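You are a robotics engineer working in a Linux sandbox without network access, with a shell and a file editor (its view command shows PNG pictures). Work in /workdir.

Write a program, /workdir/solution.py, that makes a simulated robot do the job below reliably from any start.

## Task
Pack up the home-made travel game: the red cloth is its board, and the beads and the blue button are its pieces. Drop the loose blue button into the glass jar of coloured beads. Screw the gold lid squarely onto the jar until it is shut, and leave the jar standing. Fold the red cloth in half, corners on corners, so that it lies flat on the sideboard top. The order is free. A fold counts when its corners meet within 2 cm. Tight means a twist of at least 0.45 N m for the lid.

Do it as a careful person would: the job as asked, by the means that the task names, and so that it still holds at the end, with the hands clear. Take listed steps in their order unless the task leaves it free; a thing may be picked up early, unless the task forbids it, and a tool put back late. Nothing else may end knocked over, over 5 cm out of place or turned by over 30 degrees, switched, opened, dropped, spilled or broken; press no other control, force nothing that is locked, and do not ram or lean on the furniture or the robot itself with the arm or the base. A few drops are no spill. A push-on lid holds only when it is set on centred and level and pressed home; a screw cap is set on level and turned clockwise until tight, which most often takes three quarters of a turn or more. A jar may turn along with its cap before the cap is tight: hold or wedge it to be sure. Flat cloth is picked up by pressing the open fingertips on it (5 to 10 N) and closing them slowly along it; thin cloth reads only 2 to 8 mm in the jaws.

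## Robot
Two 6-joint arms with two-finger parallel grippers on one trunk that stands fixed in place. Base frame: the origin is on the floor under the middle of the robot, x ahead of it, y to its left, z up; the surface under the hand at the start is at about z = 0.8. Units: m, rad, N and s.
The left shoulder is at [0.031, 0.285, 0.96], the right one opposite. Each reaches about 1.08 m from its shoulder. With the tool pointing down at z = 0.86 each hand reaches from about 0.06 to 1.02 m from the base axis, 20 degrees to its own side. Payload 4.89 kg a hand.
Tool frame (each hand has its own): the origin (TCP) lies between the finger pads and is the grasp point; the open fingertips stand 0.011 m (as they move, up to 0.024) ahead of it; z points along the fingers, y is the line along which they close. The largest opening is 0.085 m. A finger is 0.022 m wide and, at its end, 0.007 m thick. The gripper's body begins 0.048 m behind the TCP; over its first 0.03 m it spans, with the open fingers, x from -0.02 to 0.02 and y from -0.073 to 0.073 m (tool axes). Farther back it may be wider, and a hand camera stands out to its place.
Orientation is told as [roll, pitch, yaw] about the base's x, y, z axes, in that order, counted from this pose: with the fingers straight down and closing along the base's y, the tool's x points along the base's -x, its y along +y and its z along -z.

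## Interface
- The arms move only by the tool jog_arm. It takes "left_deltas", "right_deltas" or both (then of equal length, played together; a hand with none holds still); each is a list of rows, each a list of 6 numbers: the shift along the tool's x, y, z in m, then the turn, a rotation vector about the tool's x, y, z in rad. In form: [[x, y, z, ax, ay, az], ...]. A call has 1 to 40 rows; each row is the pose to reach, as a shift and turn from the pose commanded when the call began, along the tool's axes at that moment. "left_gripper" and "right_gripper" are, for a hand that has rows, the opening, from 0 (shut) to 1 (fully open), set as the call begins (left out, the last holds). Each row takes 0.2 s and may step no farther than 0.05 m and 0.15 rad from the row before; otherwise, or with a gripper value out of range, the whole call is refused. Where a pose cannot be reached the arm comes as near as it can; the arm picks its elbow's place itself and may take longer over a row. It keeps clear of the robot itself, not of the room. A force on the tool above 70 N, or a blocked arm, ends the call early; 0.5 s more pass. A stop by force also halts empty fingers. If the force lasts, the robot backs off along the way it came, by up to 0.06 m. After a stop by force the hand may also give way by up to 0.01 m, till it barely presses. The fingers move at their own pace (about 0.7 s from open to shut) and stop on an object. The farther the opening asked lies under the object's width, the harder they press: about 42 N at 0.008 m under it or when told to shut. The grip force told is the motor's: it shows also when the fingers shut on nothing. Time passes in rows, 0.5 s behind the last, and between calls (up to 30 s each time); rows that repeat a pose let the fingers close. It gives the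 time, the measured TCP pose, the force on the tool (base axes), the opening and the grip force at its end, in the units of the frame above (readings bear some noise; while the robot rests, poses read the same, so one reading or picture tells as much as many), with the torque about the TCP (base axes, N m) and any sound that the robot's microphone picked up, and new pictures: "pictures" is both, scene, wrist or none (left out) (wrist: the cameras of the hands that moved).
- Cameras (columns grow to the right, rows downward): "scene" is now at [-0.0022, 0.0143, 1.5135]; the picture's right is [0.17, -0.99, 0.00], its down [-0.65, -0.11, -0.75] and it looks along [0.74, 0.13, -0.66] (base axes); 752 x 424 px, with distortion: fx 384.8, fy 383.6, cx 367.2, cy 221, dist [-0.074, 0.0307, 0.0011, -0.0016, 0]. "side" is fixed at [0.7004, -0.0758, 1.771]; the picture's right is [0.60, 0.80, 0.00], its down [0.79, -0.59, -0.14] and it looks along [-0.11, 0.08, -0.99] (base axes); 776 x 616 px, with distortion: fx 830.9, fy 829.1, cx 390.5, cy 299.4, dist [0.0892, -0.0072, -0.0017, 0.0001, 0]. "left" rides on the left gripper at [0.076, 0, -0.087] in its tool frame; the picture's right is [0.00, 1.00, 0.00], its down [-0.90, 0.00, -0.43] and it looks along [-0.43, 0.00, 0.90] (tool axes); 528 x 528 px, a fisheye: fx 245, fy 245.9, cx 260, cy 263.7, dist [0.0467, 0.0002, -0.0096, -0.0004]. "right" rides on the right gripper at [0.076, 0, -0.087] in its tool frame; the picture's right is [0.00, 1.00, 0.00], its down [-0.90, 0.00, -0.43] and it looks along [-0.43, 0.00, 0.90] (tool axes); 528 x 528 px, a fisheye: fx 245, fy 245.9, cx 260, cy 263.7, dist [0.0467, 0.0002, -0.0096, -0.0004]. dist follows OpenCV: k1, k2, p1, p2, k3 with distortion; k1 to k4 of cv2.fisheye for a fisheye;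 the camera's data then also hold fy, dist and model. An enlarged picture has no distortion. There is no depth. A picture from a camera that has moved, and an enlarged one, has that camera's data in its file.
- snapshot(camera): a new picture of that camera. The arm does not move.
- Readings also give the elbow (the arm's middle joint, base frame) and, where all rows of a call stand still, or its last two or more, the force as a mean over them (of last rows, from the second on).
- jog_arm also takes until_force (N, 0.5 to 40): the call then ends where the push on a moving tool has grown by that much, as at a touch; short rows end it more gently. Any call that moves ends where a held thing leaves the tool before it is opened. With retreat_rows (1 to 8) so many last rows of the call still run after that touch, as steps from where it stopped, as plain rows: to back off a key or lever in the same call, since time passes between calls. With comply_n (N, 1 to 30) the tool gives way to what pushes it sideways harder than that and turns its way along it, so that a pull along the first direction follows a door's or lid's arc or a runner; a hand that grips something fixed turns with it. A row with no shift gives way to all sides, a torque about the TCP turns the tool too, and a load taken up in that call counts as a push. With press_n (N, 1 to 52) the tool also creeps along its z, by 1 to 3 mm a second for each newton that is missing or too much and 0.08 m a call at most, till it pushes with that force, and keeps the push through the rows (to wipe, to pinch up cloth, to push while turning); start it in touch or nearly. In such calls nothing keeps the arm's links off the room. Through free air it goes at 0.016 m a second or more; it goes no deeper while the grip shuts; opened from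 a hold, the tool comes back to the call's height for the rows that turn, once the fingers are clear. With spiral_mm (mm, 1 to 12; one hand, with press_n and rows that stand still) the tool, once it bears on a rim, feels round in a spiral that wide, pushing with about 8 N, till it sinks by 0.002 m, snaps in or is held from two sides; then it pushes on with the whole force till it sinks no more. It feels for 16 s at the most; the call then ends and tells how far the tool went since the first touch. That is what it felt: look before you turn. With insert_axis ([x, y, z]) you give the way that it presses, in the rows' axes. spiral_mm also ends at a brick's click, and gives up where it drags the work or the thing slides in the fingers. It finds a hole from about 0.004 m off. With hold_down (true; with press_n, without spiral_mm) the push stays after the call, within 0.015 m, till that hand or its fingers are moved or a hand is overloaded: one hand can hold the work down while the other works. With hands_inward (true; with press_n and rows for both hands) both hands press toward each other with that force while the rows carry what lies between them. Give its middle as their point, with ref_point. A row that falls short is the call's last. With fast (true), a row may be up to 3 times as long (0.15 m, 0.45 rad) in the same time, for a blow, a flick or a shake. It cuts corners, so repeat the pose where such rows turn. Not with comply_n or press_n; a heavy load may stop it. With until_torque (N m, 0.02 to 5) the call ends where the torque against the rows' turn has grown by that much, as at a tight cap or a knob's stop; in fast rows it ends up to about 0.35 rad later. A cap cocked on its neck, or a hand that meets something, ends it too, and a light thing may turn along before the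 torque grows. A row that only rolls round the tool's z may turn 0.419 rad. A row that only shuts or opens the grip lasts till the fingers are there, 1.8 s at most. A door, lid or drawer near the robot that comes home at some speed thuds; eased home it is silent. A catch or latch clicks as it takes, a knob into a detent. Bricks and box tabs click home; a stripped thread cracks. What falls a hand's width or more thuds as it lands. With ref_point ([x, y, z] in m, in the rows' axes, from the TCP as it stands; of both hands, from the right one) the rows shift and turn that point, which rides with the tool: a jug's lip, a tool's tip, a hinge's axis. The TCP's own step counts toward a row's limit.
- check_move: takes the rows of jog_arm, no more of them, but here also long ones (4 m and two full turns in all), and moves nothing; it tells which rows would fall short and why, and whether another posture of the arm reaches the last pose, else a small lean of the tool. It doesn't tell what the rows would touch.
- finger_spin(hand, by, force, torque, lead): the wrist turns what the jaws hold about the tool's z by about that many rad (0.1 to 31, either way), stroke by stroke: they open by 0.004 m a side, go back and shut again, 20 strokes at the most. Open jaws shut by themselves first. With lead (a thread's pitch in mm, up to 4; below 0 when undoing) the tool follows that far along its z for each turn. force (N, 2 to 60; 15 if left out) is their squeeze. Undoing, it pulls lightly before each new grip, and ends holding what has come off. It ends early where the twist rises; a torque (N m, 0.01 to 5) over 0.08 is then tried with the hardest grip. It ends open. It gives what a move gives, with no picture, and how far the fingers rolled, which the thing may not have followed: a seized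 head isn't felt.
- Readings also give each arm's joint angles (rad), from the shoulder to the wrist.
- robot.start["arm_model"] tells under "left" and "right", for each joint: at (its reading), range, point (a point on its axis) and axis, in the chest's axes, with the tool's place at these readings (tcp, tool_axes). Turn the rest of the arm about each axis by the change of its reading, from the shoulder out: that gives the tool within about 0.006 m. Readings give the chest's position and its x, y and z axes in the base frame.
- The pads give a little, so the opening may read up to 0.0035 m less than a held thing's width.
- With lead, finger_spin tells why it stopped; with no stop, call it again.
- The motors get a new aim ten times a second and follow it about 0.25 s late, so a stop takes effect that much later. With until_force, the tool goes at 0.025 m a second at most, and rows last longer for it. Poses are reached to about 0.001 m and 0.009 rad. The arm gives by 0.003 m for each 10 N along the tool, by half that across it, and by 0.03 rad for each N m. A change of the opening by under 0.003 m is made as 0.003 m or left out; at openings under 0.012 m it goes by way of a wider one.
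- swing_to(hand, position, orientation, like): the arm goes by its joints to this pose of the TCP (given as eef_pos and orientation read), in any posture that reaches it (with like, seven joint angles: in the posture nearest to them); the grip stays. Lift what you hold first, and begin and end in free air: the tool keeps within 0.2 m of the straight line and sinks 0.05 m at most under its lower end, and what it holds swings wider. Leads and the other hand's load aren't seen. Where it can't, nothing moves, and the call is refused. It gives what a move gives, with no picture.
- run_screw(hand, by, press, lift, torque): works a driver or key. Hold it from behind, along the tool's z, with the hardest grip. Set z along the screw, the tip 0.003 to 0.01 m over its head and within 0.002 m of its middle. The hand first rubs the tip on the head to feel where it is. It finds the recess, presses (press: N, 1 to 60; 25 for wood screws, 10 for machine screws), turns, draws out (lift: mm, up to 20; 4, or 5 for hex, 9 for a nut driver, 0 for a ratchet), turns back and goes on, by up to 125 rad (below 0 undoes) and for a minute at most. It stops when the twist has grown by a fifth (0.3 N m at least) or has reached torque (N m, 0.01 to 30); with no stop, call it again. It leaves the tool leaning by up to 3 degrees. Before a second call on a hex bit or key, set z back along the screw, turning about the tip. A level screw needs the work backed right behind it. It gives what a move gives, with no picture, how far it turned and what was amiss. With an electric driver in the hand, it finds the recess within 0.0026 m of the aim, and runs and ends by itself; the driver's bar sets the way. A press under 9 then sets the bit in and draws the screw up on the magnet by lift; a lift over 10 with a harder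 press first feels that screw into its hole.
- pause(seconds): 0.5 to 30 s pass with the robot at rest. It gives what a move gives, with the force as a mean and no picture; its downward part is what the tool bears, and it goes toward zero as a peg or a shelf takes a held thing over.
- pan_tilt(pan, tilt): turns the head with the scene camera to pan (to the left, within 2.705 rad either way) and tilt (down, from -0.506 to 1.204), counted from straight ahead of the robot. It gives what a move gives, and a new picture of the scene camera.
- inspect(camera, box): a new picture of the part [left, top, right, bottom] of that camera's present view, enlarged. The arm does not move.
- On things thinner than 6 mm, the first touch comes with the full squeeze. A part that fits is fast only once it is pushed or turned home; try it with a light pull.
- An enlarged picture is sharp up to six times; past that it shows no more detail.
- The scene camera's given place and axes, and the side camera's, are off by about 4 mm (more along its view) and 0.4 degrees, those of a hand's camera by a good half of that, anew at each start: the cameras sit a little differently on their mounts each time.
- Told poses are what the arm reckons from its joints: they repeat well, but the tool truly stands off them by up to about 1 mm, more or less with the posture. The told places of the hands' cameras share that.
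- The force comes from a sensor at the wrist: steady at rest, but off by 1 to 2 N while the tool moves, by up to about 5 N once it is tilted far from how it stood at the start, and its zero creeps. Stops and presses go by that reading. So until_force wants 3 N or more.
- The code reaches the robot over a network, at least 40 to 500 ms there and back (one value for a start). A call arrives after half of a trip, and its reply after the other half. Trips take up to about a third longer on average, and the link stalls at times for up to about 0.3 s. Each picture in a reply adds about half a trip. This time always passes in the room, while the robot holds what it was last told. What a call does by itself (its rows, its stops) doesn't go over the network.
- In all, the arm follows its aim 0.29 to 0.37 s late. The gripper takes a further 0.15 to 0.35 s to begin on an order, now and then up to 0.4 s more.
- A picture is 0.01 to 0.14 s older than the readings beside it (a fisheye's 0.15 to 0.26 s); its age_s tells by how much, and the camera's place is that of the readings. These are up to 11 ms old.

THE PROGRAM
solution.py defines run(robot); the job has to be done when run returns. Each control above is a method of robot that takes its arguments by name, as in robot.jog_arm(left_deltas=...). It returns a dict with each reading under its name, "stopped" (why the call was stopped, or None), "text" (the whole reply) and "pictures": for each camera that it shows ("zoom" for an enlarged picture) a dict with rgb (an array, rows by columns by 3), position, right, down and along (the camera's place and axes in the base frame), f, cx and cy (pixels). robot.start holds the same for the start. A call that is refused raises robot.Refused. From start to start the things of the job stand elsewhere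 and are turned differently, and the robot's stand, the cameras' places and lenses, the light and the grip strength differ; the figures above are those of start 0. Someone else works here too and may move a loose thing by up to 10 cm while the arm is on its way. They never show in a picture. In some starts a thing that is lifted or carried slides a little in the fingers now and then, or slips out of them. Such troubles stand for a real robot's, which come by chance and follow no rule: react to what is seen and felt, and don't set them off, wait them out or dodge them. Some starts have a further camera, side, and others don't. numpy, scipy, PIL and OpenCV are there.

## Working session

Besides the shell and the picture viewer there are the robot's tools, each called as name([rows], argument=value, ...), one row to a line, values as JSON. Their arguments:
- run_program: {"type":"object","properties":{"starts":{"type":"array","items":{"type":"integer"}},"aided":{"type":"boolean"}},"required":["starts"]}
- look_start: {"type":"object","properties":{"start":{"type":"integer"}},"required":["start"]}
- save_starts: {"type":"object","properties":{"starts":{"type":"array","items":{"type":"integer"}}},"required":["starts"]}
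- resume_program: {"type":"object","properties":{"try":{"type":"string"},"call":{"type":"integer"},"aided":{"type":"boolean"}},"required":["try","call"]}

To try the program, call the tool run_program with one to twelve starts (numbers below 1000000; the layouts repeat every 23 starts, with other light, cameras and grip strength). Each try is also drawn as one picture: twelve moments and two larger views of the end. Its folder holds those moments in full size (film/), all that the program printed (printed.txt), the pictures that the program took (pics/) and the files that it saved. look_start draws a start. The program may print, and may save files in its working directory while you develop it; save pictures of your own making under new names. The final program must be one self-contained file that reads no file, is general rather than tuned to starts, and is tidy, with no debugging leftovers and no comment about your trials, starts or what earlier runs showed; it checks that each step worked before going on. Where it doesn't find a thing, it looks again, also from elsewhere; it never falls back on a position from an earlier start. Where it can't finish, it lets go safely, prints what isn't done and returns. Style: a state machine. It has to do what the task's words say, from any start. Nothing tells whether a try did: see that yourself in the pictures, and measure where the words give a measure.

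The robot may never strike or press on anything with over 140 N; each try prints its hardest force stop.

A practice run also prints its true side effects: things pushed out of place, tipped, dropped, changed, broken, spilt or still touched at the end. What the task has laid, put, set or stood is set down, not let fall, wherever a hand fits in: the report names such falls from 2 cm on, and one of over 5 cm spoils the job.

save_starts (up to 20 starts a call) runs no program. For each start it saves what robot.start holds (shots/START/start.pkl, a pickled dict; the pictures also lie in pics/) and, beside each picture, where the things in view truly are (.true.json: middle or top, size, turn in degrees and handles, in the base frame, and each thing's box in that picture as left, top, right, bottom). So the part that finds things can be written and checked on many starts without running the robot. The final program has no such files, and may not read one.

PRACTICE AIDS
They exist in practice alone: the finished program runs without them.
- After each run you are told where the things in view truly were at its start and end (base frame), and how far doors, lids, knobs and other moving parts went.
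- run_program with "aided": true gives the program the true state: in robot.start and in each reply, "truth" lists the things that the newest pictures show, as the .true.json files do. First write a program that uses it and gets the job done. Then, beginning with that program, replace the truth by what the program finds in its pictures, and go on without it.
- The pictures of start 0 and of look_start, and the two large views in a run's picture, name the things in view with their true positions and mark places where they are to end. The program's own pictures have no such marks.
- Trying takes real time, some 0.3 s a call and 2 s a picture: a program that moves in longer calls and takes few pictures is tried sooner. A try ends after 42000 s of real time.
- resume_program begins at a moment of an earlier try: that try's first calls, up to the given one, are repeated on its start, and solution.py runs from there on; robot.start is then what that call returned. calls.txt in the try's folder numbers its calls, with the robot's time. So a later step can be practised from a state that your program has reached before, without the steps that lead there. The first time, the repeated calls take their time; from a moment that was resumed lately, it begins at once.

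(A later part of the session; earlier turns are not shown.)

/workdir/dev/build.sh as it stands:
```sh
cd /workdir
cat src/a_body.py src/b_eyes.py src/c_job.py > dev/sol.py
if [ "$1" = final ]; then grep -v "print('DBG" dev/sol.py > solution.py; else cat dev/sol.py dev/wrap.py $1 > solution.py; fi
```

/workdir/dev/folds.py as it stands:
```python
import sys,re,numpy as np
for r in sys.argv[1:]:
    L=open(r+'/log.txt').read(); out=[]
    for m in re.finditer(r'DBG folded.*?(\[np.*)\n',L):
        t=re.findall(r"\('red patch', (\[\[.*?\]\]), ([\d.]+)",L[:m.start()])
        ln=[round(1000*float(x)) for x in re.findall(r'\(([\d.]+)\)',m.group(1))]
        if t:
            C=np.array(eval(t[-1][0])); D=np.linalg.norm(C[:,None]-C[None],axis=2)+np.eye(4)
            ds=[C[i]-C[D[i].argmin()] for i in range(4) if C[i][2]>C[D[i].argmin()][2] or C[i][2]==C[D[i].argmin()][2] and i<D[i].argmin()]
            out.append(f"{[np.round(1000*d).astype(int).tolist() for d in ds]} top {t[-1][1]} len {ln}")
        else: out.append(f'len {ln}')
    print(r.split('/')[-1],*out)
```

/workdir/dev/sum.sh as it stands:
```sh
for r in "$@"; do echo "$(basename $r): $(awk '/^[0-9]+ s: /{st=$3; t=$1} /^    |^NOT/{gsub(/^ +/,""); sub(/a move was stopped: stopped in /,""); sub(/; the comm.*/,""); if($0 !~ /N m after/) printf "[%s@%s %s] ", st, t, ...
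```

run_program(starts=[22], aided=true)

```text
start 22: the program ran to its end; ended at 509 s after 258 calls; force stops 0; side effects: none; picture: runs/033_start22/film.png
truly, at the start (base frame, m): button middle [0.706, -0.321, 0.802], turned 74.0 degrees; bead jar middle [0.79, 0.023, 0.854], turned -163.0 degrees; red patch middle [0.62, 0.03, 0.8], its own corners [[0.489, -0.046, 0.8], [0.739, -0.064, 0.8], [0.751, 0.106, 0.8], [0.501, 0.124, 0.8]], 100% lying open; sideboard top top [0.67, 0.2, 0.8], turned -90.0 degrees; press dial middle [0.461, 0.34, 0.85], turned to 0.0 degrees (shut 0.0, open 270.0); heart pattern middle [0.535, -0.33, 0.8], its own corners [[0.425, -0.185, 0.8], [0.435, -0.482, 0.8], [0.645, -0.475, 0.8], [0.635, -0.178, 0.8]], 100% lying open; press power key middle [0.468, 0.405, 0.832], slid to -0.0 (shut 0.0, open 0.002); small buttons drawer middle [0.851, -0.309, 0.885], slid to 0.0 (shut 0.0, open 0.09); lid middle [0.82, 0.18, 0.807], turned -90.0 degrees; thread spool middle [0.82, -0.391, 0.892], turned -90.0 degrees; pen pot middle [0.86, -0.13, 0.849], turned -90.0 degrees; press platen middle [0.637, 0.62, 1.048], turned to 55.0 degrees (shut 0.0, open 55.0); heat press cord middle [0.808, 0.353, 0.813]
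truly, at the end (base frame, m): button middle [0.706, -0.321, 0.802], turned 74.0 degrees; bead jar middle [0.591, 0.204, 0.854], turned -163.0 degrees; red patch middle [0.626, 0.035, 0.8], its own corners [[0.497, -0.043, 0.8], [0.746, -0.056, 0.8], [0.755, 0.113, 0.8], [0.506, 0.127, 0.8]], 100% lying open; sideboard top top [0.67, 0.2, 0.8], turned -90.0 degrees; lid middle [0.539, -0.1, 0.807], turned 117.0 degrees; heart pattern middle [0.535, -0.33, 0.8], its own corners [[0.425, -0.185, 0.8], [0.435, -0.482, 0.8], [0.645, -0.475, 0.8], [0.635, -0.178, 0.8]], 100% lying open; press dial middle [0.461, 0.34, 0.85], turned to 0.0 degrees (shut 0.0, open 270.0); pen pot middle [0.86, -0.13, 0.849], turned -90.0 degrees; press power key middle [0.468, 0.405, 0.832], slid to -0.0 (shut 0.0, open 0.002); pot lid middle [0.824, -0.297, 0.83], turned -90.0 degrees; button middle [0.822, -0.329, 0.872], turned -50.0 degrees; small buttons drawer middle [0.851, -0.309, 0.885], slid to 0.0 (shut 0.0, open 0.09); small stones drawer middle [0.851, -0.309, 0.822], slid to 0.0 (shut 0.0, open 0.09); top sideboard drawer middle [0.596, 0.2, 0.627], slid to 0.0 (shut 0.0, open 0.408); pot lid middle [0.878, -0.321, 0.83], turned -90.0 degrees; SS6 wand tip middle [0.822, -0.391, 0.813], turned -90.0 degrees
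truly, parts that move: press dial turns from 0 (shut) to 270 (open) degrees: 0 at the start, 0 to 0 on the way, 0 at the end; press power key slides from 0 (shut) to 2 (open) mm: -0 at the start, -0 to -0 on the way, -0 at the end; small buttons drawer slides from 0 (shut) to 90 (open) mm: 0 at the start, 0 to 0 on the way, 0 at the end; press platen turns from 0 (shut) to 55 (open) degrees: 55 at the start, 55 to 55 on the way, 55 at the end; small stones drawer slides from 0 (shut) to 90 (open) mm: 0 at the start, 0 to 0 on the way, 0 at the end; small thread drawer slides from 0 (shut) to 90 (open) mm: 0 at the start, 0 to 0 on the way, 0 at the end; small spares drawer slides from 0 (shut) to 90 (open) mm: 0 at the start, 0 to 0 on the way, 0 at the end; top sideboard drawer slides from 0 (shut) to 408 (open) mm: 0 at the start, 0 to 0 on the way, 0 at the end
dropped [('red', [0.62, 0.03, 0.8], 0.801), ('lid', [0.677, 0.034, 0.808], 0)]
   moved [('red', [0.625, 0.034, 0.8], 0.801), ('lid', [0.728, 0.166, 0.807], 0)]
dropped [('red', [0.625, 0.034, 0.8], 0.801), ('lid', [0.719, 0.091, 0.808], 0)]
   moved [('red', [0.625, 0.034, 0.8], 0.801), ('lid', [0.739, 0.154, 0.807], 0)]
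dropped [('red', [0.625, 0.035, 0.8], 0.801), ('lid', [0.62, -0.007, 0.808], 0)]
   moved [('red', [0.626, 0.034, 0.8], 0.801), ('lid', [0.536, -0.101, 0.807], 0)]
dropped [('red', [0.626, 0.034, 0.8], 0.801), ('lid', [0.681, 0.033, 0.808], 180)]
   moved []
dropped [('red', [0.626, 0.036, 0.8], 0.801), ('lid', [0.719, 0.092, 0.808], 180)]
   moved []
dropped [('red', [0.626, 0.035, 0.8], 0.801), ('lid', [0.62, -0.007, 0.808], 180)]
   moved [('red', [0.626, 0.035, 0.8], 0.801), ('lid', [0.539, -0.1, 0.807], 180)]
```

```bash
cd /workdir; sh dev/build.sh
```

```text
(no output)
```

run_program(starts=[107,112,113,114,115,116,117,118,119,120,121,122], aided=true)

```text
start 107: the program ran to its end; ended at 393 s after 167 calls; force stops 0; side effects: none; picture: runs/034_start107/film.png
truly, at the start (base frame, m): button middle [0.796, -0.355, 0.802], turned 4.0 degrees; bead jar middle [0.839, 0.018, 0.854], turned 32.0 degrees; red patch middle [0.67, -0.02, 0.8], its own corners [[0.539, -0.096, 0.8], [0.789, -0.114, 0.8], [0.801, 0.056, 0.8], [0.551, 0.073, 0.8]], 100% lying open; sideboard top top [0.72, 0.15, 0.8], turned -90.0 degrees; press dial middle [0.511, 0.29, 0.85], turned to 0.0 degrees (shut 0.0, open 270.0); press power key middle [0.518, 0.355, 0.832], slid to -0.0 (shut 0.0, open 0.002); heart pattern middle [0.585, -0.38, 0.8], its own corners [[0.475, -0.235, 0.8], [0.485, -0.532, 0.8], [0.695, -0.525, 0.8], [0.685, -0.228, 0.8]], 100% lying open; press platen middle [0.687, 0.57, 1.048], turned to 55.0 degrees (shut 0.0, open 55.0); heat press middle [0.673, 0.485, 0.867], turned -90.0 degrees
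truly, at the end (base frame, m): button middle [0.856, 0.028, 0.833], turned -15.0 degrees; bead jar middle [0.841, 0.018, 0.854], turned 30.0 degrees; red patch middle [0.612, -0.015, 0.802], its own corners [[0.55, -0.095, 0.8], [0.546, -0.092, 0.808], [0.563, 0.072, 0.807], [0.563, 0.074, 0.8]], 49% lying open; sideboard top top [0.72, 0.15, 0.8], turned -90.0 degrees; press dial middle [0.511, 0.29, 0.85], turned to 0.0 degrees (shut 0.0, open 270.0); press power key middle [0.518, 0.355, 0.832], slid to -0.0 (shut 0.0, open 0.002); heart pattern middle [0.585, -0.38, 0.8], its own corners [[0.475, -0.235, 0.8], [0.485, -0.532, 0.8], [0.695, -0.525, 0.8], [0.685, -0.228, 0.8]], 100% lying open
truly, parts that move: press dial turns from 0 (shut) to 270 (open) degrees: 0 at the start, 0 to 0 on the way, 0 at the end; press power key slides from 0 (shut) to 2 (open) mm: -0 at the start, -0 to -0 on the way, -0 at the end; press platen turns from 0 (shut) to 55 (open) degrees: 55 at the start, 55 to 55 on the way, 55 at the end; small buttons drawer slides from 0 (shut) to 90 (open) mm: 0 at the start, 0 to 0 on the way, 0 at the end; small stones drawer slides from 0 (shut) to 90 (open) mm: 0 at the start, 0 to 0 on the way, 0 at the end; small thread drawer slides from 0 (shut) to 90 (open) mm: 0 at the start, 0 to 0 on the way, 0 at the end; small spares drawer slides from 0 (shut) to 90 (open) mm: 0 at the start, 0 to 0 on the way, 0 at the end; top sideboard drawer slides from 0 (shut) to 408 (open) mm: 0 at the start, 0 to 0 on the way, 0 at the end
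    a move was stopped: stopped in row 12 (left hand): the held thing left the tool; the commanded pose is now the measured one
    0.66 N m after 0.69 turns

start 112: the program ran to its end; ended at 279 s after 124 calls; force stops 0; side effects: none; picture: runs/034_start112/film.png
truly, at the start (base frame, m): button middle [0.66, -0.181, 0.802], turned 38.0 degrees; bead jar middle [0.839, -0.021, 0.854], turned -15.0 degrees; red patch middle [0.67, -0.02, 0.8], its own corners [[0.539, -0.096, 0.8], [0.789, -0.114, 0.8], [0.801, 0.056, 0.8], [0.551, 0.073, 0.8]], 100% lying open; sideboard top top [0.72, 0.15, 0.8], turned -90.0 degrees; press dial middle [0.511, 0.29, 0.85], turned to 0.0 degrees (shut 0.0, open 270.0); press power key middle [0.518, 0.355, 0.832], slid to -0.0 (shut 0.0, open 0.002); heart pattern middle [0.585, -0.38, 0.8], its own corners [[0.475, -0.235, 0.8], [0.485, -0.532, 0.8], [0.695, -0.525, 0.8], [0.685, -0.228, 0.8]], 100% lying open; press platen middle [0.687, 0.57, 1.048], turned to 55.0 degrees (shut 0.0, open 55.0); heat press middle [0.673, 0.485, 0.867], turned -90.0 degrees; small buttons drawer middle [0.901, -0.359, 0.885], slid to 0.0 (shut 0.0, open 0.09); thread spool middle [0.87, -0.441, 0.892], turned -90.0 degrees; pot lid middle [0.874, -0.347, 0.83], turned -90.0 degrees; pen pot middle [0.91, -0.18, 0.849], turned -90.0 degrees
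truly, at the end (base frame, m): button middle [0.831, -0.011, 0.834], turned 84.0 degrees; bead jar middle [0.84, -0.02, 0.854], turned -17.0 degrees; red patch middle [0.605, -0.013, 0.802], its own corners [[0.544, -0.094, 0.8], [0.537, -0.089, 0.805], [0.565, 0.073, 0.81], [0.556, 0.075, 0.8]], 49% lying open; sideboard top top [0.72, 0.15, 0.8], turned -90.0 degrees; press dial middle [0.511, 0.29, 0.85], turned to 0.0 degrees (shut 0.0, open 270.0); press power key middle [0.518, 0.355, 0.832], slid to -0.0 (shut 0.0, open 0.002); heart pattern middle [0.585, -0.38, 0.8], its own corners [[0.475, -0.235, 0.8], [0.485, -0.532, 0.8], [0.695, -0.525, 0.8], [0.685, -0.228, 0.8]], 100% lying open; heat press middle [0.673, 0.485, 0.867], turned -90.0 degrees
truly, parts that move: press dial turns from 0 (shut) to 270 (open) degrees: 0 at the start, 0 to 0 on the way, 0 at the end; press power key slides from 0 (shut) to 2 (open) mm: -0 at the start, -0 to -0 on the way, -0 at the end; press platen turns from 0 (shut) to 55 (open) degrees: 55 at the start, 55 to 55 on the way, 55 at the end; small buttons drawer slides from 0 (shut) to 90 (open) mm: 0 at the start, 0 to 0 on the way, 0 at the end; small stones drawer slides from 0 (shut) to 90 (open) mm: 0 at the start, 0 to 0 on the way, 0 at the end; small thread drawer slides from 0 (shut) to 90 (open) mm: 0 at the start, 0 to 0 on the way, 0 at the end; small spares drawer slides from 0 (shut) to 90 (open) mm: 0 at the start, 0 to 0 on the way, 0 at the end; top sideboard drawer slides from 0 (shut) to 408 (open) mm: 0 at the start, 0 to 0 on the way, 0 at the end
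    0.71 N m after 0.70 turns

start 113: the program ran to its end; ended at 388 s after 183 calls; force stops 0; side effects: none; picture: runs/034_start113/film.png
truly, at the start (base frame, m): button middle [0.734, -0.246, 0.802], turned 80.0 degrees; bead jar middle [0.912, 0.01, 0.854], turned -132.0 degrees; red patch middle [0.67, 0.03, 0.8], its own corners [[0.539, -0.046, 0.8], [0.789, -0.064, 0.8], [0.801, 0.106, 0.8], [0.551, 0.123, 0.8]], 100% lying open; sideboard top top [0.72, 0.2, 0.8], turned -90.0 degrees; heart pattern middle [0.585, -0.33, 0.8], its own corners [[0.475, -0.185, 0.8], [0.485, -0.482, 0.8], [0.695, -0.475, 0.8], [0.685, -0.178, 0.8]], 100% lying open; press dial middle [0.511, 0.34, 0.85], turned to 0.0 degrees (shut 0.0, open 270.0); press power key middle [0.518, 0.405, 0.832], slid to -0.0 (shut 0.0, open 0.002); thread spool middle [0.87, -0.391, 0.892], turned -90.0 degrees; small buttons drawer middle [0.901, -0.309, 0.885], slid to 0.0 (shut 0.0, open 0.09); small thread drawer middle [0.901, -0.411, 0.885], slid to 0.0 (shut 0.0, open 0.09)
truly, at the end (base frame, m): button middle [0.914, 0.004, 0.834], turned 150.0 degrees; bead jar middle [0.913, 0.009, 0.854], turned -132.0 degrees; red patch middle [0.61, 0.035, 0.802], its own corners [[0.547, -0.046, 0.8], [0.551, -0.043, 0.806], [0.565, 0.122, 0.81], [0.56, 0.123, 0.8]], 49% lying open; sideboard top top [0.72, 0.2, 0.8], turned -90.0 degrees; press dial middle [0.511, 0.34, 0.85], turned to 0.0 degrees (shut 0.0, open 270.0); press power key middle [0.518, 0.405, 0.832], slid to -0.0 (shut 0.0, open 0.002); heart pattern middle [0.585, -0.33, 0.8], its own corners [[0.475, -0.185, 0.8], [0.485, -0.482, 0.8], [0.695, -0.475, 0.8], [0.685, -0.178, 0.8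]], 100% lying open
truly, parts that move: press dial turns from 0 (shut) to 270 (open) degrees: 0 at the start, 0 to 0 on the way, 0 at the end; press power key slides from 0 (shut) to 2 (open) mm: -0 at the start, -0 to -0 on the way, -0 at the end; small buttons drawer slides from 0 (shut) to 90 (open) mm: 0 at the start, 0 to 0 on the way, 0 at the end; small thread drawer slides from 0 (shut) to 90 (open) mm: 0 at the start, 0 to 0 on the way, 0 at the end; small stones drawer slides from 0 (shut) to 90 (open) mm: 0 at the start, 0 to 0 on the way, 0 at the end; small spares drawer slides from 0 (shut) to 90 (open) mm: 0 at the start, 0 to 0 on the way, 0 at the end; top sideboard drawer slides from 0 (shut) to 408 (open) mm: 0 at the start, 0 to 0 on the way, 0 at the end; press platen turns from 0 (shut) to 55 (open) degrees: 55 at the start, 55 to 55 on the way, 55 at the end
    the button is 7.9 cm from where it was
    the lid has slid in the fingers
    0.69 N m after 0.69 turns

start 114: the program ran to its end; ended at 285 s after 131 calls; force stops 0; side effects: none; picture: runs/034_start114/film.png
truly, at the start (base frame, m): button middle [0.706, -0.321, 0.802], turned 74.0 degrees; bead jar middle [0.79, 0.023, 0.854], turned -163.0 degrees; red patch middle [0.62, 0.03, 0.8], its own corners [[0.489, -0.046, 0.8], [0.739, -0.064, 0.8], [0.751, 0.106, 0.8], [0.501, 0.123, 0.8]], 100% lying open; sideboard top top [0.67, 0.2, 0.8], turned -90.0 degrees; press dial middle [0.461, 0.34, 0.85], turned to 0.0 degrees (shut 0.0, open 270.0); press power key middle [0.468, 0.405, 0.832], slid to -0.0 (shut 0.0, open 0.002); heart pattern middle [0.535, -0.33, 0.8], its own corners [[0.425, -0.185, 0.8], [0.435, -0.482, 0.8], [0.645,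 -0.475, 0.8], [0.635, -0.178, 0.8]], 100% lying open; press platen middle [0.637, 0.62, 1.048], turned to 55.0 degrees (shut 0.0, open 55.0); heat press middle [0.623, 0.535, 0.867], turned -90.0 degrees
truly, at the end (base frame, m): button middle [0.803, 0.016, 0.835], turned 106.0 degrees; bead jar middle [0.792, 0.022, 0.854], turned -171.0 degrees; red patch middle [0.563, 0.034, 0.802], its own corners [[0.501, -0.047, 0.8], [0.498, -0.042, 0.803], [0.514, 0.122, 0.809], [0.514, 0.122, 0.8]], 49% lying open; sideboard top top [0.67, 0.2, 0.8], turned -90.0 degrees; press dial middle [0.461, 0.34, 0.85], turned to 0.0 degrees (shut 0.0, open 270.0); press power key middle [0.468, 0.405, 0.832], slid to -0.0 (shut 0.0, open 0.002); heart pattern middle [0.535, -0.33, 0.8], its own corners [[0.425, -0.185, 0.8], [0.435, -0.482, 0.8], [0.645, -0.475, 0.8], [0.635, -0.178, 0.8]], 100% lying open; heat press middle [0.623, 0.535, 0.867], turned -90.0 degrees
truly, parts that move: press dial turns from 0 (shut) to 270 (open) degrees: 0 at the start, 0 to 0 on the way, 0 at the end; press power key slides from 0 (shut) to 2 (open) mm: -0 at the start, -0 to -0 on the way, -0 at the end; press platen turns from 0 (shut) to 55 (open) degrees: 55 at the start, 55 to 55 on the way, 55 at the end; small buttons drawer slides from 0 (shut) to 90 (open) mm: 0 at the start, 0 to 0 on the way, 0 at the end; small stones drawer slides from 0 (shut) to 90 (open) mm: 0 at the start, 0 to 0 on the way, 0 at the end; small thread drawer slides from 0 (shut) to 90 (open) mm: 0 at the start, 0 to 0 on the way, 0 at the end; small spares drawer slides from 0 (shut) to 90 (open) mm: 0 at the start, 0 to 0 on the way, 0 at the end; top sideboard drawer slides from 0 (shut) to 408 (open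) mm: 0 at the start, 0 to 0 on the way, 0 at the end
    0.69 N m after 0.70 turns

start 115: the program ran to its end; ended at 284 s after 127 calls; force stops 0; side effects: none; picture: runs/034_start115/film.png
truly, at the start (base frame, m): button middle [0.713, -0.184, 0.802], turned -161.0 degrees; bead jar middle [0.814, 0.03, 0.854], turned -67.0 degrees; red patch middle [0.62, -0.02, 0.8], its own corners [[0.489, -0.096, 0.8], [0.739, -0.114, 0.8], [0.751, 0.056, 0.8], [0.501, 0.074, 0.8]], 100% lying open; sideboard top top [0.67, 0.15, 0.8], turned -90.0 degrees; press dial middle [0.461, 0.29, 0.85], turned to 0.0 degrees (shut 0.0, open 270.0); press power key middle [0.468, 0.355, 0.832], slid to -0.0 (shut 0.0, open 0.002); press platen middle [0.637, 0.57, 1.048], turned to 55.0 degrees (shut 0.0, open 55.0); heat press middle [0.622, 0.485, 0.867], turned -90.0 degrees
truly, at the end (base frame, m): button middle [0.815, 0.025, 0.835], turned -102.0 degrees; bead jar middle [0.815, 0.03, 0.854], turned -67.0 degrees; red patch middle [0.561, -0.016, 0.802], its own corners [[0.499, -0.097, 0.8], [0.501, -0.095, 0.806], [0.52, 0.069, 0.809], [0.51, 0.072, 0.8]], 49% lying open; sideboard top top [0.67, 0.15, 0.8], turned -90.0 degrees; press dial middle [0.461, 0.29, 0.85], turned to 0.0 degrees (shut 0.0, open 270.0); press power key middle [0.468, 0.355, 0.832], slid to -0.0 (shut 0.0, open 0.002); heart pattern middle [0.535, -0.38, 0.8], its own corners [[0.425, -0.235, 0.8], [0.435, -0.532, 0.8], [0.645, -0.525, 0.8], [0.635, -0.228, 0.8]], 100% lying open; heat press middle [0.622, 0.485, 0.867], turned -90.0 degrees; press platen middle [0.637, 0.57, 1.048], turned to 55.0 degrees (shut 0.0, open 55.0)
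truly, parts that move: press dial turns from 0 (shut) to 270 (open) degrees: 0 at the start, 0 to 0 on the way, 0 at the end; press power key slides from 0 (shut) to 2 (open) mm: -0 at the start, -0 to -0 on the way, -0 at the end; press platen turns from 0 (shut) to 55 (open) degrees: 55 at the start, 55 to 55 on the way, 55 at the end; small buttons drawer slides from 0 (shut) to 90 (open) mm: 0 at the start, 0 to 0 on the way, 0 at the end; small stones drawer slides from 0 (shut) to 90 (open) mm: 0 at the start, 0 to 0 on the way, 0 at the end; small thread drawer slides from 0 (shut) to 90 (open) mm: 0 at the start, 0 to 0 on the way, 0 at the end; small spares drawer slides from 0 (shut) to 90 (open) mm: 0 at the start, 0 to 0 on the way, 0 at the end; top sideboard drawer slides from 0 (shut) to 408 (open) mm: 0 at the start, 0 to 0 on the way, 0 at the end
    0.67 N m after 0.70 turns

start 116: the program ran to its end; ended at 400 s after 200 calls; force stops 0; side effects: none; picture: runs/034_start116/film.png
truly, at the start (base frame, m): button middle [0.847, -0.107, 0.802], turned -113.0 degrees; bead jar middle [0.914, -0.029, 0.854], turned -109.0 degrees; red patch middle [0.67, -0.02, 0.8], its own corners [[0.539, -0.096, 0.8], [0.789, -0.114, 0.8], [0.801, 0.056, 0.8], [0.551, 0.073, 0.8]], 100% lying open; sideboard top top [0.72, 0.15, 0.8], turned -90.0 degrees; press platen middle [0.687, 0.57, 1.048], turned to 55.0 degrees (shut 0.0, open 55.0); press dial middle [0.511, 0.29, 0.85], turned to 0.0 degrees (shut 0.0, open 270.0); press power key middle [0.518, 0.355, 0.832], slid to -0.0 (shut 0.0, open 0.002); heat press middle [0.673, 0.485, 0.867], turned -90.0 degrees; heart pattern middle [0.585, -0.38, 0.8], its own corners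 [[0.475, -0.235, 0.8], [0.485, -0.532, 0.8], [0.695, -0.525, 0.8], [0.685, -0.228, 0.8]], 100% lying open
truly, at the end (base frame, m): button middle [0.931, -0.017, 0.831], turned -126.0 degrees; bead jar middle [0.915, -0.029, 0.854], turned -112.0 degrees; red patch middle [0.612, -0.017, 0.802], its own corners [[0.551, -0.098, 0.8], [0.551, -0.096, 0.807], [0.565, 0.069, 0.807], [0.562, 0.071, 0.8]], 49% lying open; sideboard top top [0.72, 0.15, 0.8], turned -90.0 degrees; press dial middle [0.511, 0.29, 0.85], turned to 0.0 degrees (shut 0.0, open 270.0); press power key middle [0.518, 0.355, 0.832], slid to -0.0 (shut 0.0, open 0.002); heart pattern middle [0.585, -0.38, 0.8], its own corners [[0.475, -0.235, 0.8], [0.485, -0.532, 0.8], [0.695, -0.525, 0.8], [0.685, -0.228, 0.8]], 100% lying open
truly, parts that move: press platen turns from 0 (shut) to 55 (open) degrees: 55 at the start, 55 to 55 on the way, 55 at the end; press dial turns from 0 (shut) to 270 (open) degrees: 0 at the start, 0 to 0 on the way, 0 at the end; press power key slides from 0 (shut) to 2 (open) mm: -0 at the start, -0 to -0 on the way, -0 at the end; small buttons drawer slides from 0 (shut) to 90 (open) mm: 0 at the start, 0 to 0 on the way, 0 at the end; small stones drawer slides from 0 (shut) to 90 (open) mm: 0 at the start, 0 to 0 on the way, 0 at the end; small thread drawer slides from 0 (shut) to 90 (open) mm: 0 at the start, 0 to 0 on the way, 0 at the end; small spares drawer slides from 0 (shut) to 90 (open) mm: 0 at the start, 0 to 0 on the way, 0 at the end; top sideboard drawer slides from 0 (shut) to 408 (open) mm: 0 at the start, 0 to 0 on the way, 0 at the end
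    the jaws read 0.0 mm, which is not the button
    0.68 N m after 0.70 turns
    a move was stopped: stopped in row 11 (right hand): the held thing left the tool; the commanded pose is now the measured one
    a move was stopped: stopped in row 11 (right hand): the held thing left the tool; the commanded pose is now the measured one

start 117: the program ran to its end; ended at 351 s after 164 calls; force stops 0; side effects: none; picture: runs/034_start117/film.png
truly, at the start (base frame, m): button middle [0.667, -0.219, 0.802], turned 22.0 degrees; bead jar middle [0.841, -0.058, 0.854], turned 164.0 degrees; red patch middle [0.62, -0.07, 0.8], its own corners [[0.489, -0.146, 0.8], [0.739, -0.164, 0.8], [0.751, 0.006, 0.8], [0.501, 0.023, 0.8]], 100% lying open; sideboard top top [0.67, 0.1, 0.8], turned -90.0 degrees; press dial middle [0.461, 0.24, 0.85], turned to 0.0 degrees (shut 0.0, open 270.0); press power key middle [0.468, 0.305, 0.832], slid to -0.0 (shut 0.0, open 0.002); heart pattern middle [0.535, -0.43, 0.8], its own corners [[0.425, -0.285, 0.8], [0.435, -0.582, 0.8], [0.645, -0.575, 0.8], [0.635, -0.278, 0.8]], 100% lying open
truly, at the end (base frame, m): button middle [0.861, -0.041, 0.837], turned -44.0 degrees; bead jar middle [0.842, -0.057, 0.854], turned 164.0 degrees; red patch middle [0.563, -0.065, 0.802], its own corners [[0.5, -0.145, 0.8], [0.496, -0.142, 0.806], [0.514, 0.023, 0.807], [0.514, 0.024, 0.8]], 49% lying open; sideboard top top [0.67, 0.1, 0.8], turned -90.0 degrees; press dial middle [0.461, 0.24, 0.85], turned to 0.0 degrees (shut 0.0, open 270.0); press power key middle [0.468, 0.305, 0.832], slid to -0.0 (shut 0.0, open 0.002); heart pattern middle [0.535, -0.43, 0.8], its own corners [[0.425, -0.285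, 0.8], [0.435, -0.582, 0.8], [0.645, -0.575, 0.8], [0.635, -0.278, 0.8]], 100% lying open; press platen middle [0.637, 0.52, 1.048], turned to 55.0 degrees (shut 0.0, open 55.0); heat press middle [0.623, 0.435, 0.867], turned -90.0 degrees
truly, parts that move: press dial turns from 0 (shut) to 270 (open) degrees: 0 at the start, 0 to 0 on the way, 0 at the end; press power key slides from 0 (shut) to 2 (open) mm: -0 at the start, -0 to -0 on the way, -0 at the end; small buttons drawer slides from 0 (shut) to 90 (open) mm: 0 at the start, 0 to 0 on the way, 0 at the end; small stones drawer slides from 0 (shut) to 90 (open) mm: 0 at the start, 0 to 0 on the way, 0 at the end; small thread drawer slides from 0 (shut) to 90 (open) mm: 0 at the start, 0 to 0 on the way, 0 at the end; small spares drawer slides from 0 (shut) to 90 (open) mm: 0 at the start, 0 to 0 on the way, 0 at the end; press platen turns from 0 (shut) to 55 (open) degrees: 55 at the start, 55 to 55 on the way, 55 at the end; top sideboard drawer slides from 0 (shut) to 408 (open) mm: 0 at the start, 0 to 0 on the way, 0 at the end
    the lid has slid in the fingers
    0.69 N m after 0.70 turns

start 118: the program ran to its end; ended at 288 s after 132 calls; force stops 0; side effects: none; picture: runs/034_start118/film.png
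truly, at the start (base frame, m): button middle [0.875, -0.053, 0.802], turned 31.0 degrees; bead jar middle [0.789, -0.01, 0.854], turned -28.0 degrees; red patch middle [0.62, 0.03, 0.8], its own corners [[0.489, -0.046, 0.8], [0.739, -0.064, 0.8], [0.751, 0.106, 0.8], [0.501, 0.124, 0.8]], 100% lying open; sideboard top top [0.67, 0.2, 0.8], turned -90.0 degrees; press dial middle [0.461, 0.34, 0.85], turned to 0.0 degrees (shut 0.0, open 270.0); press power key middle [0.468, 0.405, 0.832], slid to -0.0 (shut 0.0, open 0.002); press platen middle [0.637, 0.62, 1.048], turned to 55.0 degrees (shut 0.0, open 55.0); lid middle [0.82, 0.18, 0.807], turned -90.0 degrees; heat press middle [0.622, 0.535, 0.867], turned -90.0 degrees
truly, at the end (base frame, m): button middle [0.784, 0.01, 0.835], turned -40.0 degrees; bead jar middle [0.79, -0.009, 0.854], turned -27.0 degrees; red patch middle [0.562, 0.036, 0.802], its own corners [[0.498, -0.044, 0.8], [0.493, -0.039, 0.806], [0.516, 0.124, 0.808], [0.514, 0.125, 0.8]], 49% lying open; sideboard top top [0.67, 0.2, 0.8], turned -90.0 degrees; press dial middle [0.461, 0.34, 0.85], turned to 0.0 degrees (shut 0.0, open 270.0); press power key middle [0.468, 0.405, 0.832], slid to -0.0 (shut 0.0, open 0.002); heart pattern middle [0.535, -0.33, 0.8], its own corners [[0.425, -0.185, 0.8], [0.435, -0.482, 0.8], [0.645, -0.475, 0.8], [0.635, -0.178, 0.8]], 100% lying open; heat press middle [0.622, 0.535, 0.867], turned -90.0 degrees
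truly, parts that move: press dial turns from 0 (shut) to 270 (open) degrees: 0 at the start, 0 to 0 on the way, 0 at the end; press power key slides from 0 (shut) to 2 (open) mm: -0 at the start, -0 to -0 on the way, -0 at the end; press platen turns from 0 (shut) to 55 (open) degrees: 55 at the start, 55 to 55 on the way, 55 at the end; small buttons drawer slides from 0 (shut) to 90 (open) mm: 0 at the start, 0 to 0 on the way, 0 at the end; small stones drawer slides from 0 (shut) to 90 (open) mm: 0 at the start, 0 to 0 on the way, 0 at the end; small thread drawer slides from 0 (shut) to 90 (open) mm: 0 at the start, 0 to 0 on the way, 0 at the end; small spares drawer slides from 0 (shut) to 90 (open) mm: 0 at the start, 0 to 0 on the way, 0 at the end; top sideboard drawer slides from 0 (shut) to 408 (open) mm: 0 at the start, 0 to 0 on the way, 0 at the end
    0.66 N m after 0.70 turns

start 119: the program ran to its end; ended at 272 s after 127 calls; force stops 0; side effects: none; picture: runs/034_start119/film.png
truly, at the start (base frame, m): button middle [0.78, -0.158, 0.802], turned 133.0 degrees; bead jar middle [0.837, 0.034, 0.854], turned 29.0 degrees; red patch middle [0.62, -0.02, 0.8], its own corners [[0.489, -0.096, 0.8], [0.739, -0.114, 0.8], [0.751, 0.056, 0.8], [0.501, 0.074, 0.8]], 100% lying open; sideboard top top [0.67, 0.15, 0.8], turned -90.0 degrees; press dial middle [0.461, 0.29, 0.85], turned to 0.0 degrees (shut 0.0, open 270.0); press platen middle [0.637, 0.57, 1.048], turned to 55.0 degrees (shut 0.0, open 55.0); press power key middle [0.468, 0.355, 0.832], slid to -0.0 (shut 0.0, open 0.002); heat press middle [0.622, 0.485, 0.867], turned -90.0 degrees
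truly, at the end (base frame, m): button middle [0.854, 0.032, 0.834], turned -164.0 degrees; bead jar middle [0.838, 0.033, 0.854], turned 31.0 degrees; red patch middle [0.558, -0.016, 0.802], its own corners [[0.495, -0.096, 0.8], [0.496, -0.091, 0.805], [0.519, 0.069, 0.806], [0.51, 0.074, 0.8]], 49% lying open; sideboard top top [0.67, 0.15, 0.8], turned -90.0 degrees; press dial middle [0.461, 0.29, 0.85], turned to 0.0 degrees (shut 0.0, open 270.0); press power key middle [0.468, 0.355, 0.832], slid to -0.0 (shut 0.0, open 0.002); heart pattern middle [0.535, -0.38, 0.8], its own corners [[0.425, -0.235, 0.8], [0.435, -0.532, 0.8], [0.645, -0.525, 0.8], [0.635, -0.228, 0.8]], 100% lying open; heat press middle [0.622, 0.485, 0.867], turned -90.0 degrees; press platen middle [0.637, 0.57, 1.048], turned to 55.0 degrees (shut 0.0, open 55.0)
truly, parts that move: press dial turns from 0 (shut) to 270 (open) degrees: 0 at the start, 0 to 0 on the way, 0 at the end; press platen turns from 0 (shut) to 55 (open) degrees: 55 at the start, 55 to 55 on the way, 55 at the end; press power key slides from 0 (shut) to 2 (open) mm: -0 at the start, -0 to -0 on the way, -0 at the end; small buttons drawer slides from 0 (shut) to 90 (open) mm: 0 at the start, 0 to 0 on the way, 0 at the end; small stones drawer slides from 0 (shut) to 90 (open) mm: 0 at the start, 0 to 0 on the way, 0 at the end; small thread drawer slides from 0 (shut) to 90 (open) mm: 0 at the start, 0 to 0 on the way, 0 at the end; small spares drawer slides from 0 (shut) to 90 (open) mm: 0 at the start, 0 to 0 on the way, 0 at the end; top sideboard drawer slides from 0 (shut) to 408 (open) mm: 0 at the start, 0 to 0 on the way, 0 at the end
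    0.68 N m after 0.70 turns

start 120: the program ran to its end; ended at 217 s after 134 calls; force stops 0; side effects: none; picture: runs/034_start120/film.png
truly, at the start (base frame, m): button middle [0.83, -0.186, 0.802], turned 92.0 degrees; bead jar middle [1.002, 0.183, 0.854], turned -95.0 degrees; red patch middle [0.72, -0.02, 0.8], its own corners [[0.589, -0.096, 0.8], [0.839, -0.114, 0.8], [0.851, 0.056, 0.8], [0.601, 0.074, 0.8]], 100% lying open; sideboard top top [0.77, 0.15, 0.8], turned -90.0 degrees; press platen middle [0.737, 0.57, 1.048], turned to 55.0 degrees (shut 0.0, open 55.0); press dial middle [0.561, 0.29, 0.85], turned to 0.0 degrees (shut 0.0, open 270.0); press power key middle [0.568, 0.355, 0.832], slid to -0.0 (shut 0.0, open 0.002); heat press middle [0.722, 0.485, 0.867], turned -90.0 degrees
truly, at the end (base frame, m): button middle [0.83, -0.186, 0.802], turned 92.0 degrees; bead jar middle [1.002, 0.183, 0.854], turned -95.0 degrees; red patch middle [0.66, -0.016, 0.802], its own corners [[0.599, -0.097, 0.8], [0.593, -0.095, 0.807], [0.609, 0.072, 0.805], [0.611, 0.072, 0.8]], 50% lying open; sideboard top top [0.77, 0.15, 0.8], turned -90.0 degrees; press dial middle [0.561, 0.29, 0.85], turned to 0.0 degrees (shut 0.0, open 270.0); press power key middle [0.568, 0.355, 0.832], slid to -0.0 (shut 0.0, open 0.002); heart pattern middle [0.635, -0.38, 0.8], its own corners [[0.525, -0.235, 0.8], [0.535, -0.532, 0.8], [0.745, -0.525, 0.8], [0.735, -0.228, 0.8]], 100% lying open
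truly, parts that move: press platen turns from 0 (shut) to 55 (open) degrees: 55 at the start, 55 to 55 on the way, 55 at the end; press dial turns from 0 (shut) to 270 (open) degrees: 0 at the start, 0 to 0 on the way, 0 at the end; press power key slides from 0 (shut) to 2 (open) mm: -0 at the start, -0 to -0 on the way, -0 at the end; small buttons drawer slides from 0 (shut) to 90 (open) mm: 0 at the start, 0 to 0 on the way, 0 at the end; small stones drawer slides from 0 (shut) to 90 (open) mm: 0 at the start, 0 to 0 on the way, 0 at the end; small thread drawer slides from 0 (shut) to 90 (open) mm: 0 at the start, 0 to 0 on the way, 0 at the end; small spares drawer slides from 0 (shut) to 90 (open) mm: 0 at the start, 0 to 0 on the way, 0 at the end; top sideboard drawer slides from 0 (shut) to 408 (open) mm: 0 at the start, 0 to 0 on the way, 0 at the end
    not seen yet: jar
    not seen yet: jar
    the jar has not been found
    the jar has not been found
    the jar has not been found
    the jar has not been found
    the jar has not been found
    the jar has not been found
NOT done: the button is in the jar
NOT done: the lid is screwed shut
NOT done: the jar stands in its own place

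start 121: the program ran to its end; ended at 282 s after 125 calls; force stops 0; side effects: none; picture: runs/034_start121/film.png
truly, at the start (base frame, m): button middle [0.6, -0.244, 0.802], turned -124.0 degrees; bead jar middle [0.796, -0.121, 0.854], turned 126.0 degrees; red patch middle [0.62, -0.07, 0.8], its own corners [[0.489, -0.146, 0.8], [0.739, -0.164, 0.8], [0.751, 0.006, 0.8], [0.501, 0.023, 0.8]], 100% lying open; sideboard top top [0.67, 0.1, 0.8], turned -90.0 degrees; press dial middle [0.461, 0.24, 0.85], turned to 0.0 degrees (shut 0.0, open 270.0); heart pattern middle [0.535, -0.43, 0.8], its own corners [[0.425, -0.285, 0.8], [0.435, -0.582, 0.8], [0.645, -0.575, 0.8], [0.635, -0.278, 0.8]], 100% lying open; press power key middle [0.468, 0.305, 0.832], slid to -0.0 (shut 0.0, open 0.002); small buttons drawer middle [0.851, -0.409, 0.885], slid to 0.0 (shut 0.0, open 0.09); pen pot middle [0.86, -0.23, 0.849], turned -90.0 degrees; thread spool middle [0.82, -0.491, 0.892], turned -90.0 degrees; pot lid middle [0.824, -0.397, 0.83], turned -90.0 degrees
truly, at the end (base frame, m): button middle [0.793, -0.122, 0.836], turned -93.0 degrees; bead jar middle [0.798, -0.12, 0.854], turned 123.0 degrees; red patch middle [0.563, -0.064, 0.802], its own corners [[0.5, -0.144, 0.8], [0.496, -0.14, 0.802], [0.515, 0.023, 0.804], [0.514, 0.025, 0.8]], 49% lying open; sideboard top top [0.67, 0.1, 0.8], turned -90.0 degrees; press dial middle [0.461, 0.24, 0.85], turned to 0.0 degrees (shut 0.0, open 270.0); press power key middle [0.468, 0.305, 0.832], slid to -0.0 (shut 0.0, open 0.002); heart pattern middle [0.535, -0.43, 0.8], its own corners [[0.425, -0.285, 0.8], [0.435, -0.582, 0.8], [0.645, -0.575, 0.8], [0.635, -0.278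, 0.8]], 100% lying open; heat press middle [0.623, 0.435, 0.867], turned -90.0 degrees; press platen middle [0.637, 0.52, 1.048], turned to 55.0 degrees (shut 0.0, open 55.0)
truly, parts that move: press dial turns from 0 (shut) to 270 (open) degrees: 0 at the start, 0 to 0 on the way, 0 at the end; press power key slides from 0 (shut) to 2 (open) mm: -0 at the start, -0 to -0 on the way, -0 at the end; small buttons drawer slides from 0 (shut) to 90 (open) mm: 0 at the start, 0 to 0 on the way, 0 at the end; small stones drawer slides from 0 (shut) to 90 (open) mm: 0 at the start, 0 to 0 on the way, 0 at the end; small thread drawer slides from 0 (shut) to 90 (open) mm: 0 at the start, 0 to 0 on the way, 0 at the end; small spares drawer slides from 0 (shut) to 90 (open) mm: 0 at the start, 0 to 0 on the way, 0 at the end; press platen turns from 0 (shut) to 55 (open) degrees: 55 at the start, 55 to 55 on the way, 55 at the end; top sideboard drawer slides from 0 (shut) to 408 (open) mm: 0 at the start, 0 to 0 on the way, 0 at the end
    0.69 N m after 0.70 turns

start 122: the program ran to its end; ended at 274 s after 128 calls; force stops 0; side effects: none; picture: runs/034_start122/film.png
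truly, at the start (base frame, m): button middle [0.498, -0.149, 0.802], turned -51.0 degrees; bead jar middle [0.813, 0.068, 0.854], turned -14.0 degrees; red patch middle [0.62, 0.03, 0.8], its own corners [[0.489, -0.046, 0.8], [0.739, -0.064, 0.8], [0.751, 0.106, 0.8], [0.501, 0.124, 0.8]], 100% lying open; sideboard top top [0.67, 0.2, 0.8], turned -90.0 degrees; press dial middle [0.461, 0.34, 0.85], turned to 0.0 degrees (shut 0.0, open 270.0); press power key middle [0.468, 0.405, 0.832], slid to -0.0 (shut 0.0, open 0.002); press platen middle [0.637, 0.62, 1.048], turned to 55.0 degrees (shut 0.0, open 55.0); heat press middle [0.622, 0.535, 0.867], turned -90.0 degrees
truly, at the end (base frame, m): button middle [0.807, 0.07, 0.833], turned -58.0 degrees; bead jar middle [0.815, 0.067, 0.854], turned -15.0 degrees; red patch middle [0.564, 0.033, 0.802], its own corners [[0.504, -0.048, 0.8], [0.504, -0.046, 0.805], [0.516, 0.119, 0.807], [0.513, 0.122, 0.8]], 49% lying open; sideboard top top [0.67, 0.2, 0.8], turned -90.0 degrees; press dial middle [0.461, 0.34, 0.85], turned to 0.0 degrees (shut 0.0, open 270.0); press power key middle [0.468, 0.405, 0.832], slid to -0.0 (shut 0.0, open 0.002); heart pattern middle [0.535, -0.33, 0.8], its own corners [[0.425, -0.185, 0.8], [0.435, -0.482, 0.8], [0.645, -0.475, 0.8], [0.635, -0.178, 0.8]], 100% lying open; heat press middle [0.622, 0.535, 0.867], turned -90.0 degrees
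truly, parts that move: press dial turns from 0 (shut) to 270 (open) degrees: 0 at the start, 0 to 0 on the way, 0 at the end; press power key slides from 0 (shut) to 2 (open) mm: -0 at the start, -0 to -0 on the way, -0 at the end; press platen turns from 0 (shut) to 55 (open) degrees: 55 at the start, 55 to 55 on the way, 55 at the end; small buttons drawer slides from 0 (shut) to 90 (open) mm: 0 at the start, 0 to 0 on the way, 0 at the end; small stones drawer slides from 0 (shut) to 90 (open) mm: 0 at the start, 0 to 0 on the way, 0 at the end; small thread drawer slides from 0 (shut) to 90 (open) mm: 0 at the start, 0 to 0 on the way, 0 at the end; small spares drawer slides from 0 (shut) to 90 (open) mm: 0 at the start, 0 to 0 on the way, 0 at the end; top sideboard drawer slides from 0 (shut) to 408 (open) mm: 0 at the start, 0 to 0 on the way, 0 at the end
    0.68 N m after 0.70 turns
```

```bash
cd /workdir; python3 dev/folds.py runs/034_*; sh dev/sum.sh runs/034_*
```

```text
034_start107 [[-4, 3, 8], [0, -2, 7]] top 0.815 len [114, 123]
034_start112 [[-7, 5, 5], [9, -2, 10]] top 0.815 len [116, 123]
034_start113 [[4, 3, 6], [5, -1, 10]] top 0.814 len [116, 115]
034_start114 [[-3, 5, 3], [0, 0, 9]] top 0.815 len [116, 115]
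034_start115 [[2, 2, 6], [10, -3, 9]] top 0.815 len [115, 114]
034_start116 [[0, 2, 7], [3, -2, 7]] top 0.814 len [115, 115]
034_start117 [[-4, 3, 6], [0, -1, 7]] top 0.816 len [115, 121]
034_start118 [[-5, 5, 6], [2, -1, 8]] top 0.815 len [115, 122]
034_start119 [[1, 5, 5], [9, -5, 6]] top 0.813 len [115, 114]
034_start120 [[-6, 2, 7], [-2, 0, 5]] top 0.813 len [119, 124]
034_start121 [[-4, 4, 2], [1, -2, 4]] top 0.814 len [115, 114]
034_start122 [[0, 2, 5], [3, -3, 7]] top 0.815 len [114, 115]
034_start107: [seat_lid@150 row 12 (left hand): the held thing left the tool] 
034_start112: 
034_start113: [pick_button@44 the button is 7.9 cm from where it was] [seat_lid@150 the lid has slid in the fingers] 
034_start114: 
034_start115: 
034_start116: [pick_button@45 the jaws read 0.0 mm, which is not the button] [return_jar@293 row 11 (right hand): the held thing left the tool] [return_jar@331 row 11 (right hand): the held thing left the tool] 
034_start117: [seat_lid@111 the lid has slid in the fingers] 
034_start118: 
034_start119: 
034_start120: [survey@0 not seen yet: jar] [survey@15 not seen yet: jar] [bring_jar@54 the jar has not been found] [bring_jar@74 the jar has not been found] [bring_jar@92 the jar has not been found] [bring_jar@110 the jar has not been found] [bring_jar@128 the jar has not been found] [bring_jar@147 the jar has not been found] [finish@208 NOT done: the button is in the jar] [finish@208 NOT done: the lid is screwed shut] [finish@208 NOT done: the jar stands in its own place] 
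034_start121: 
034_start122: 
```

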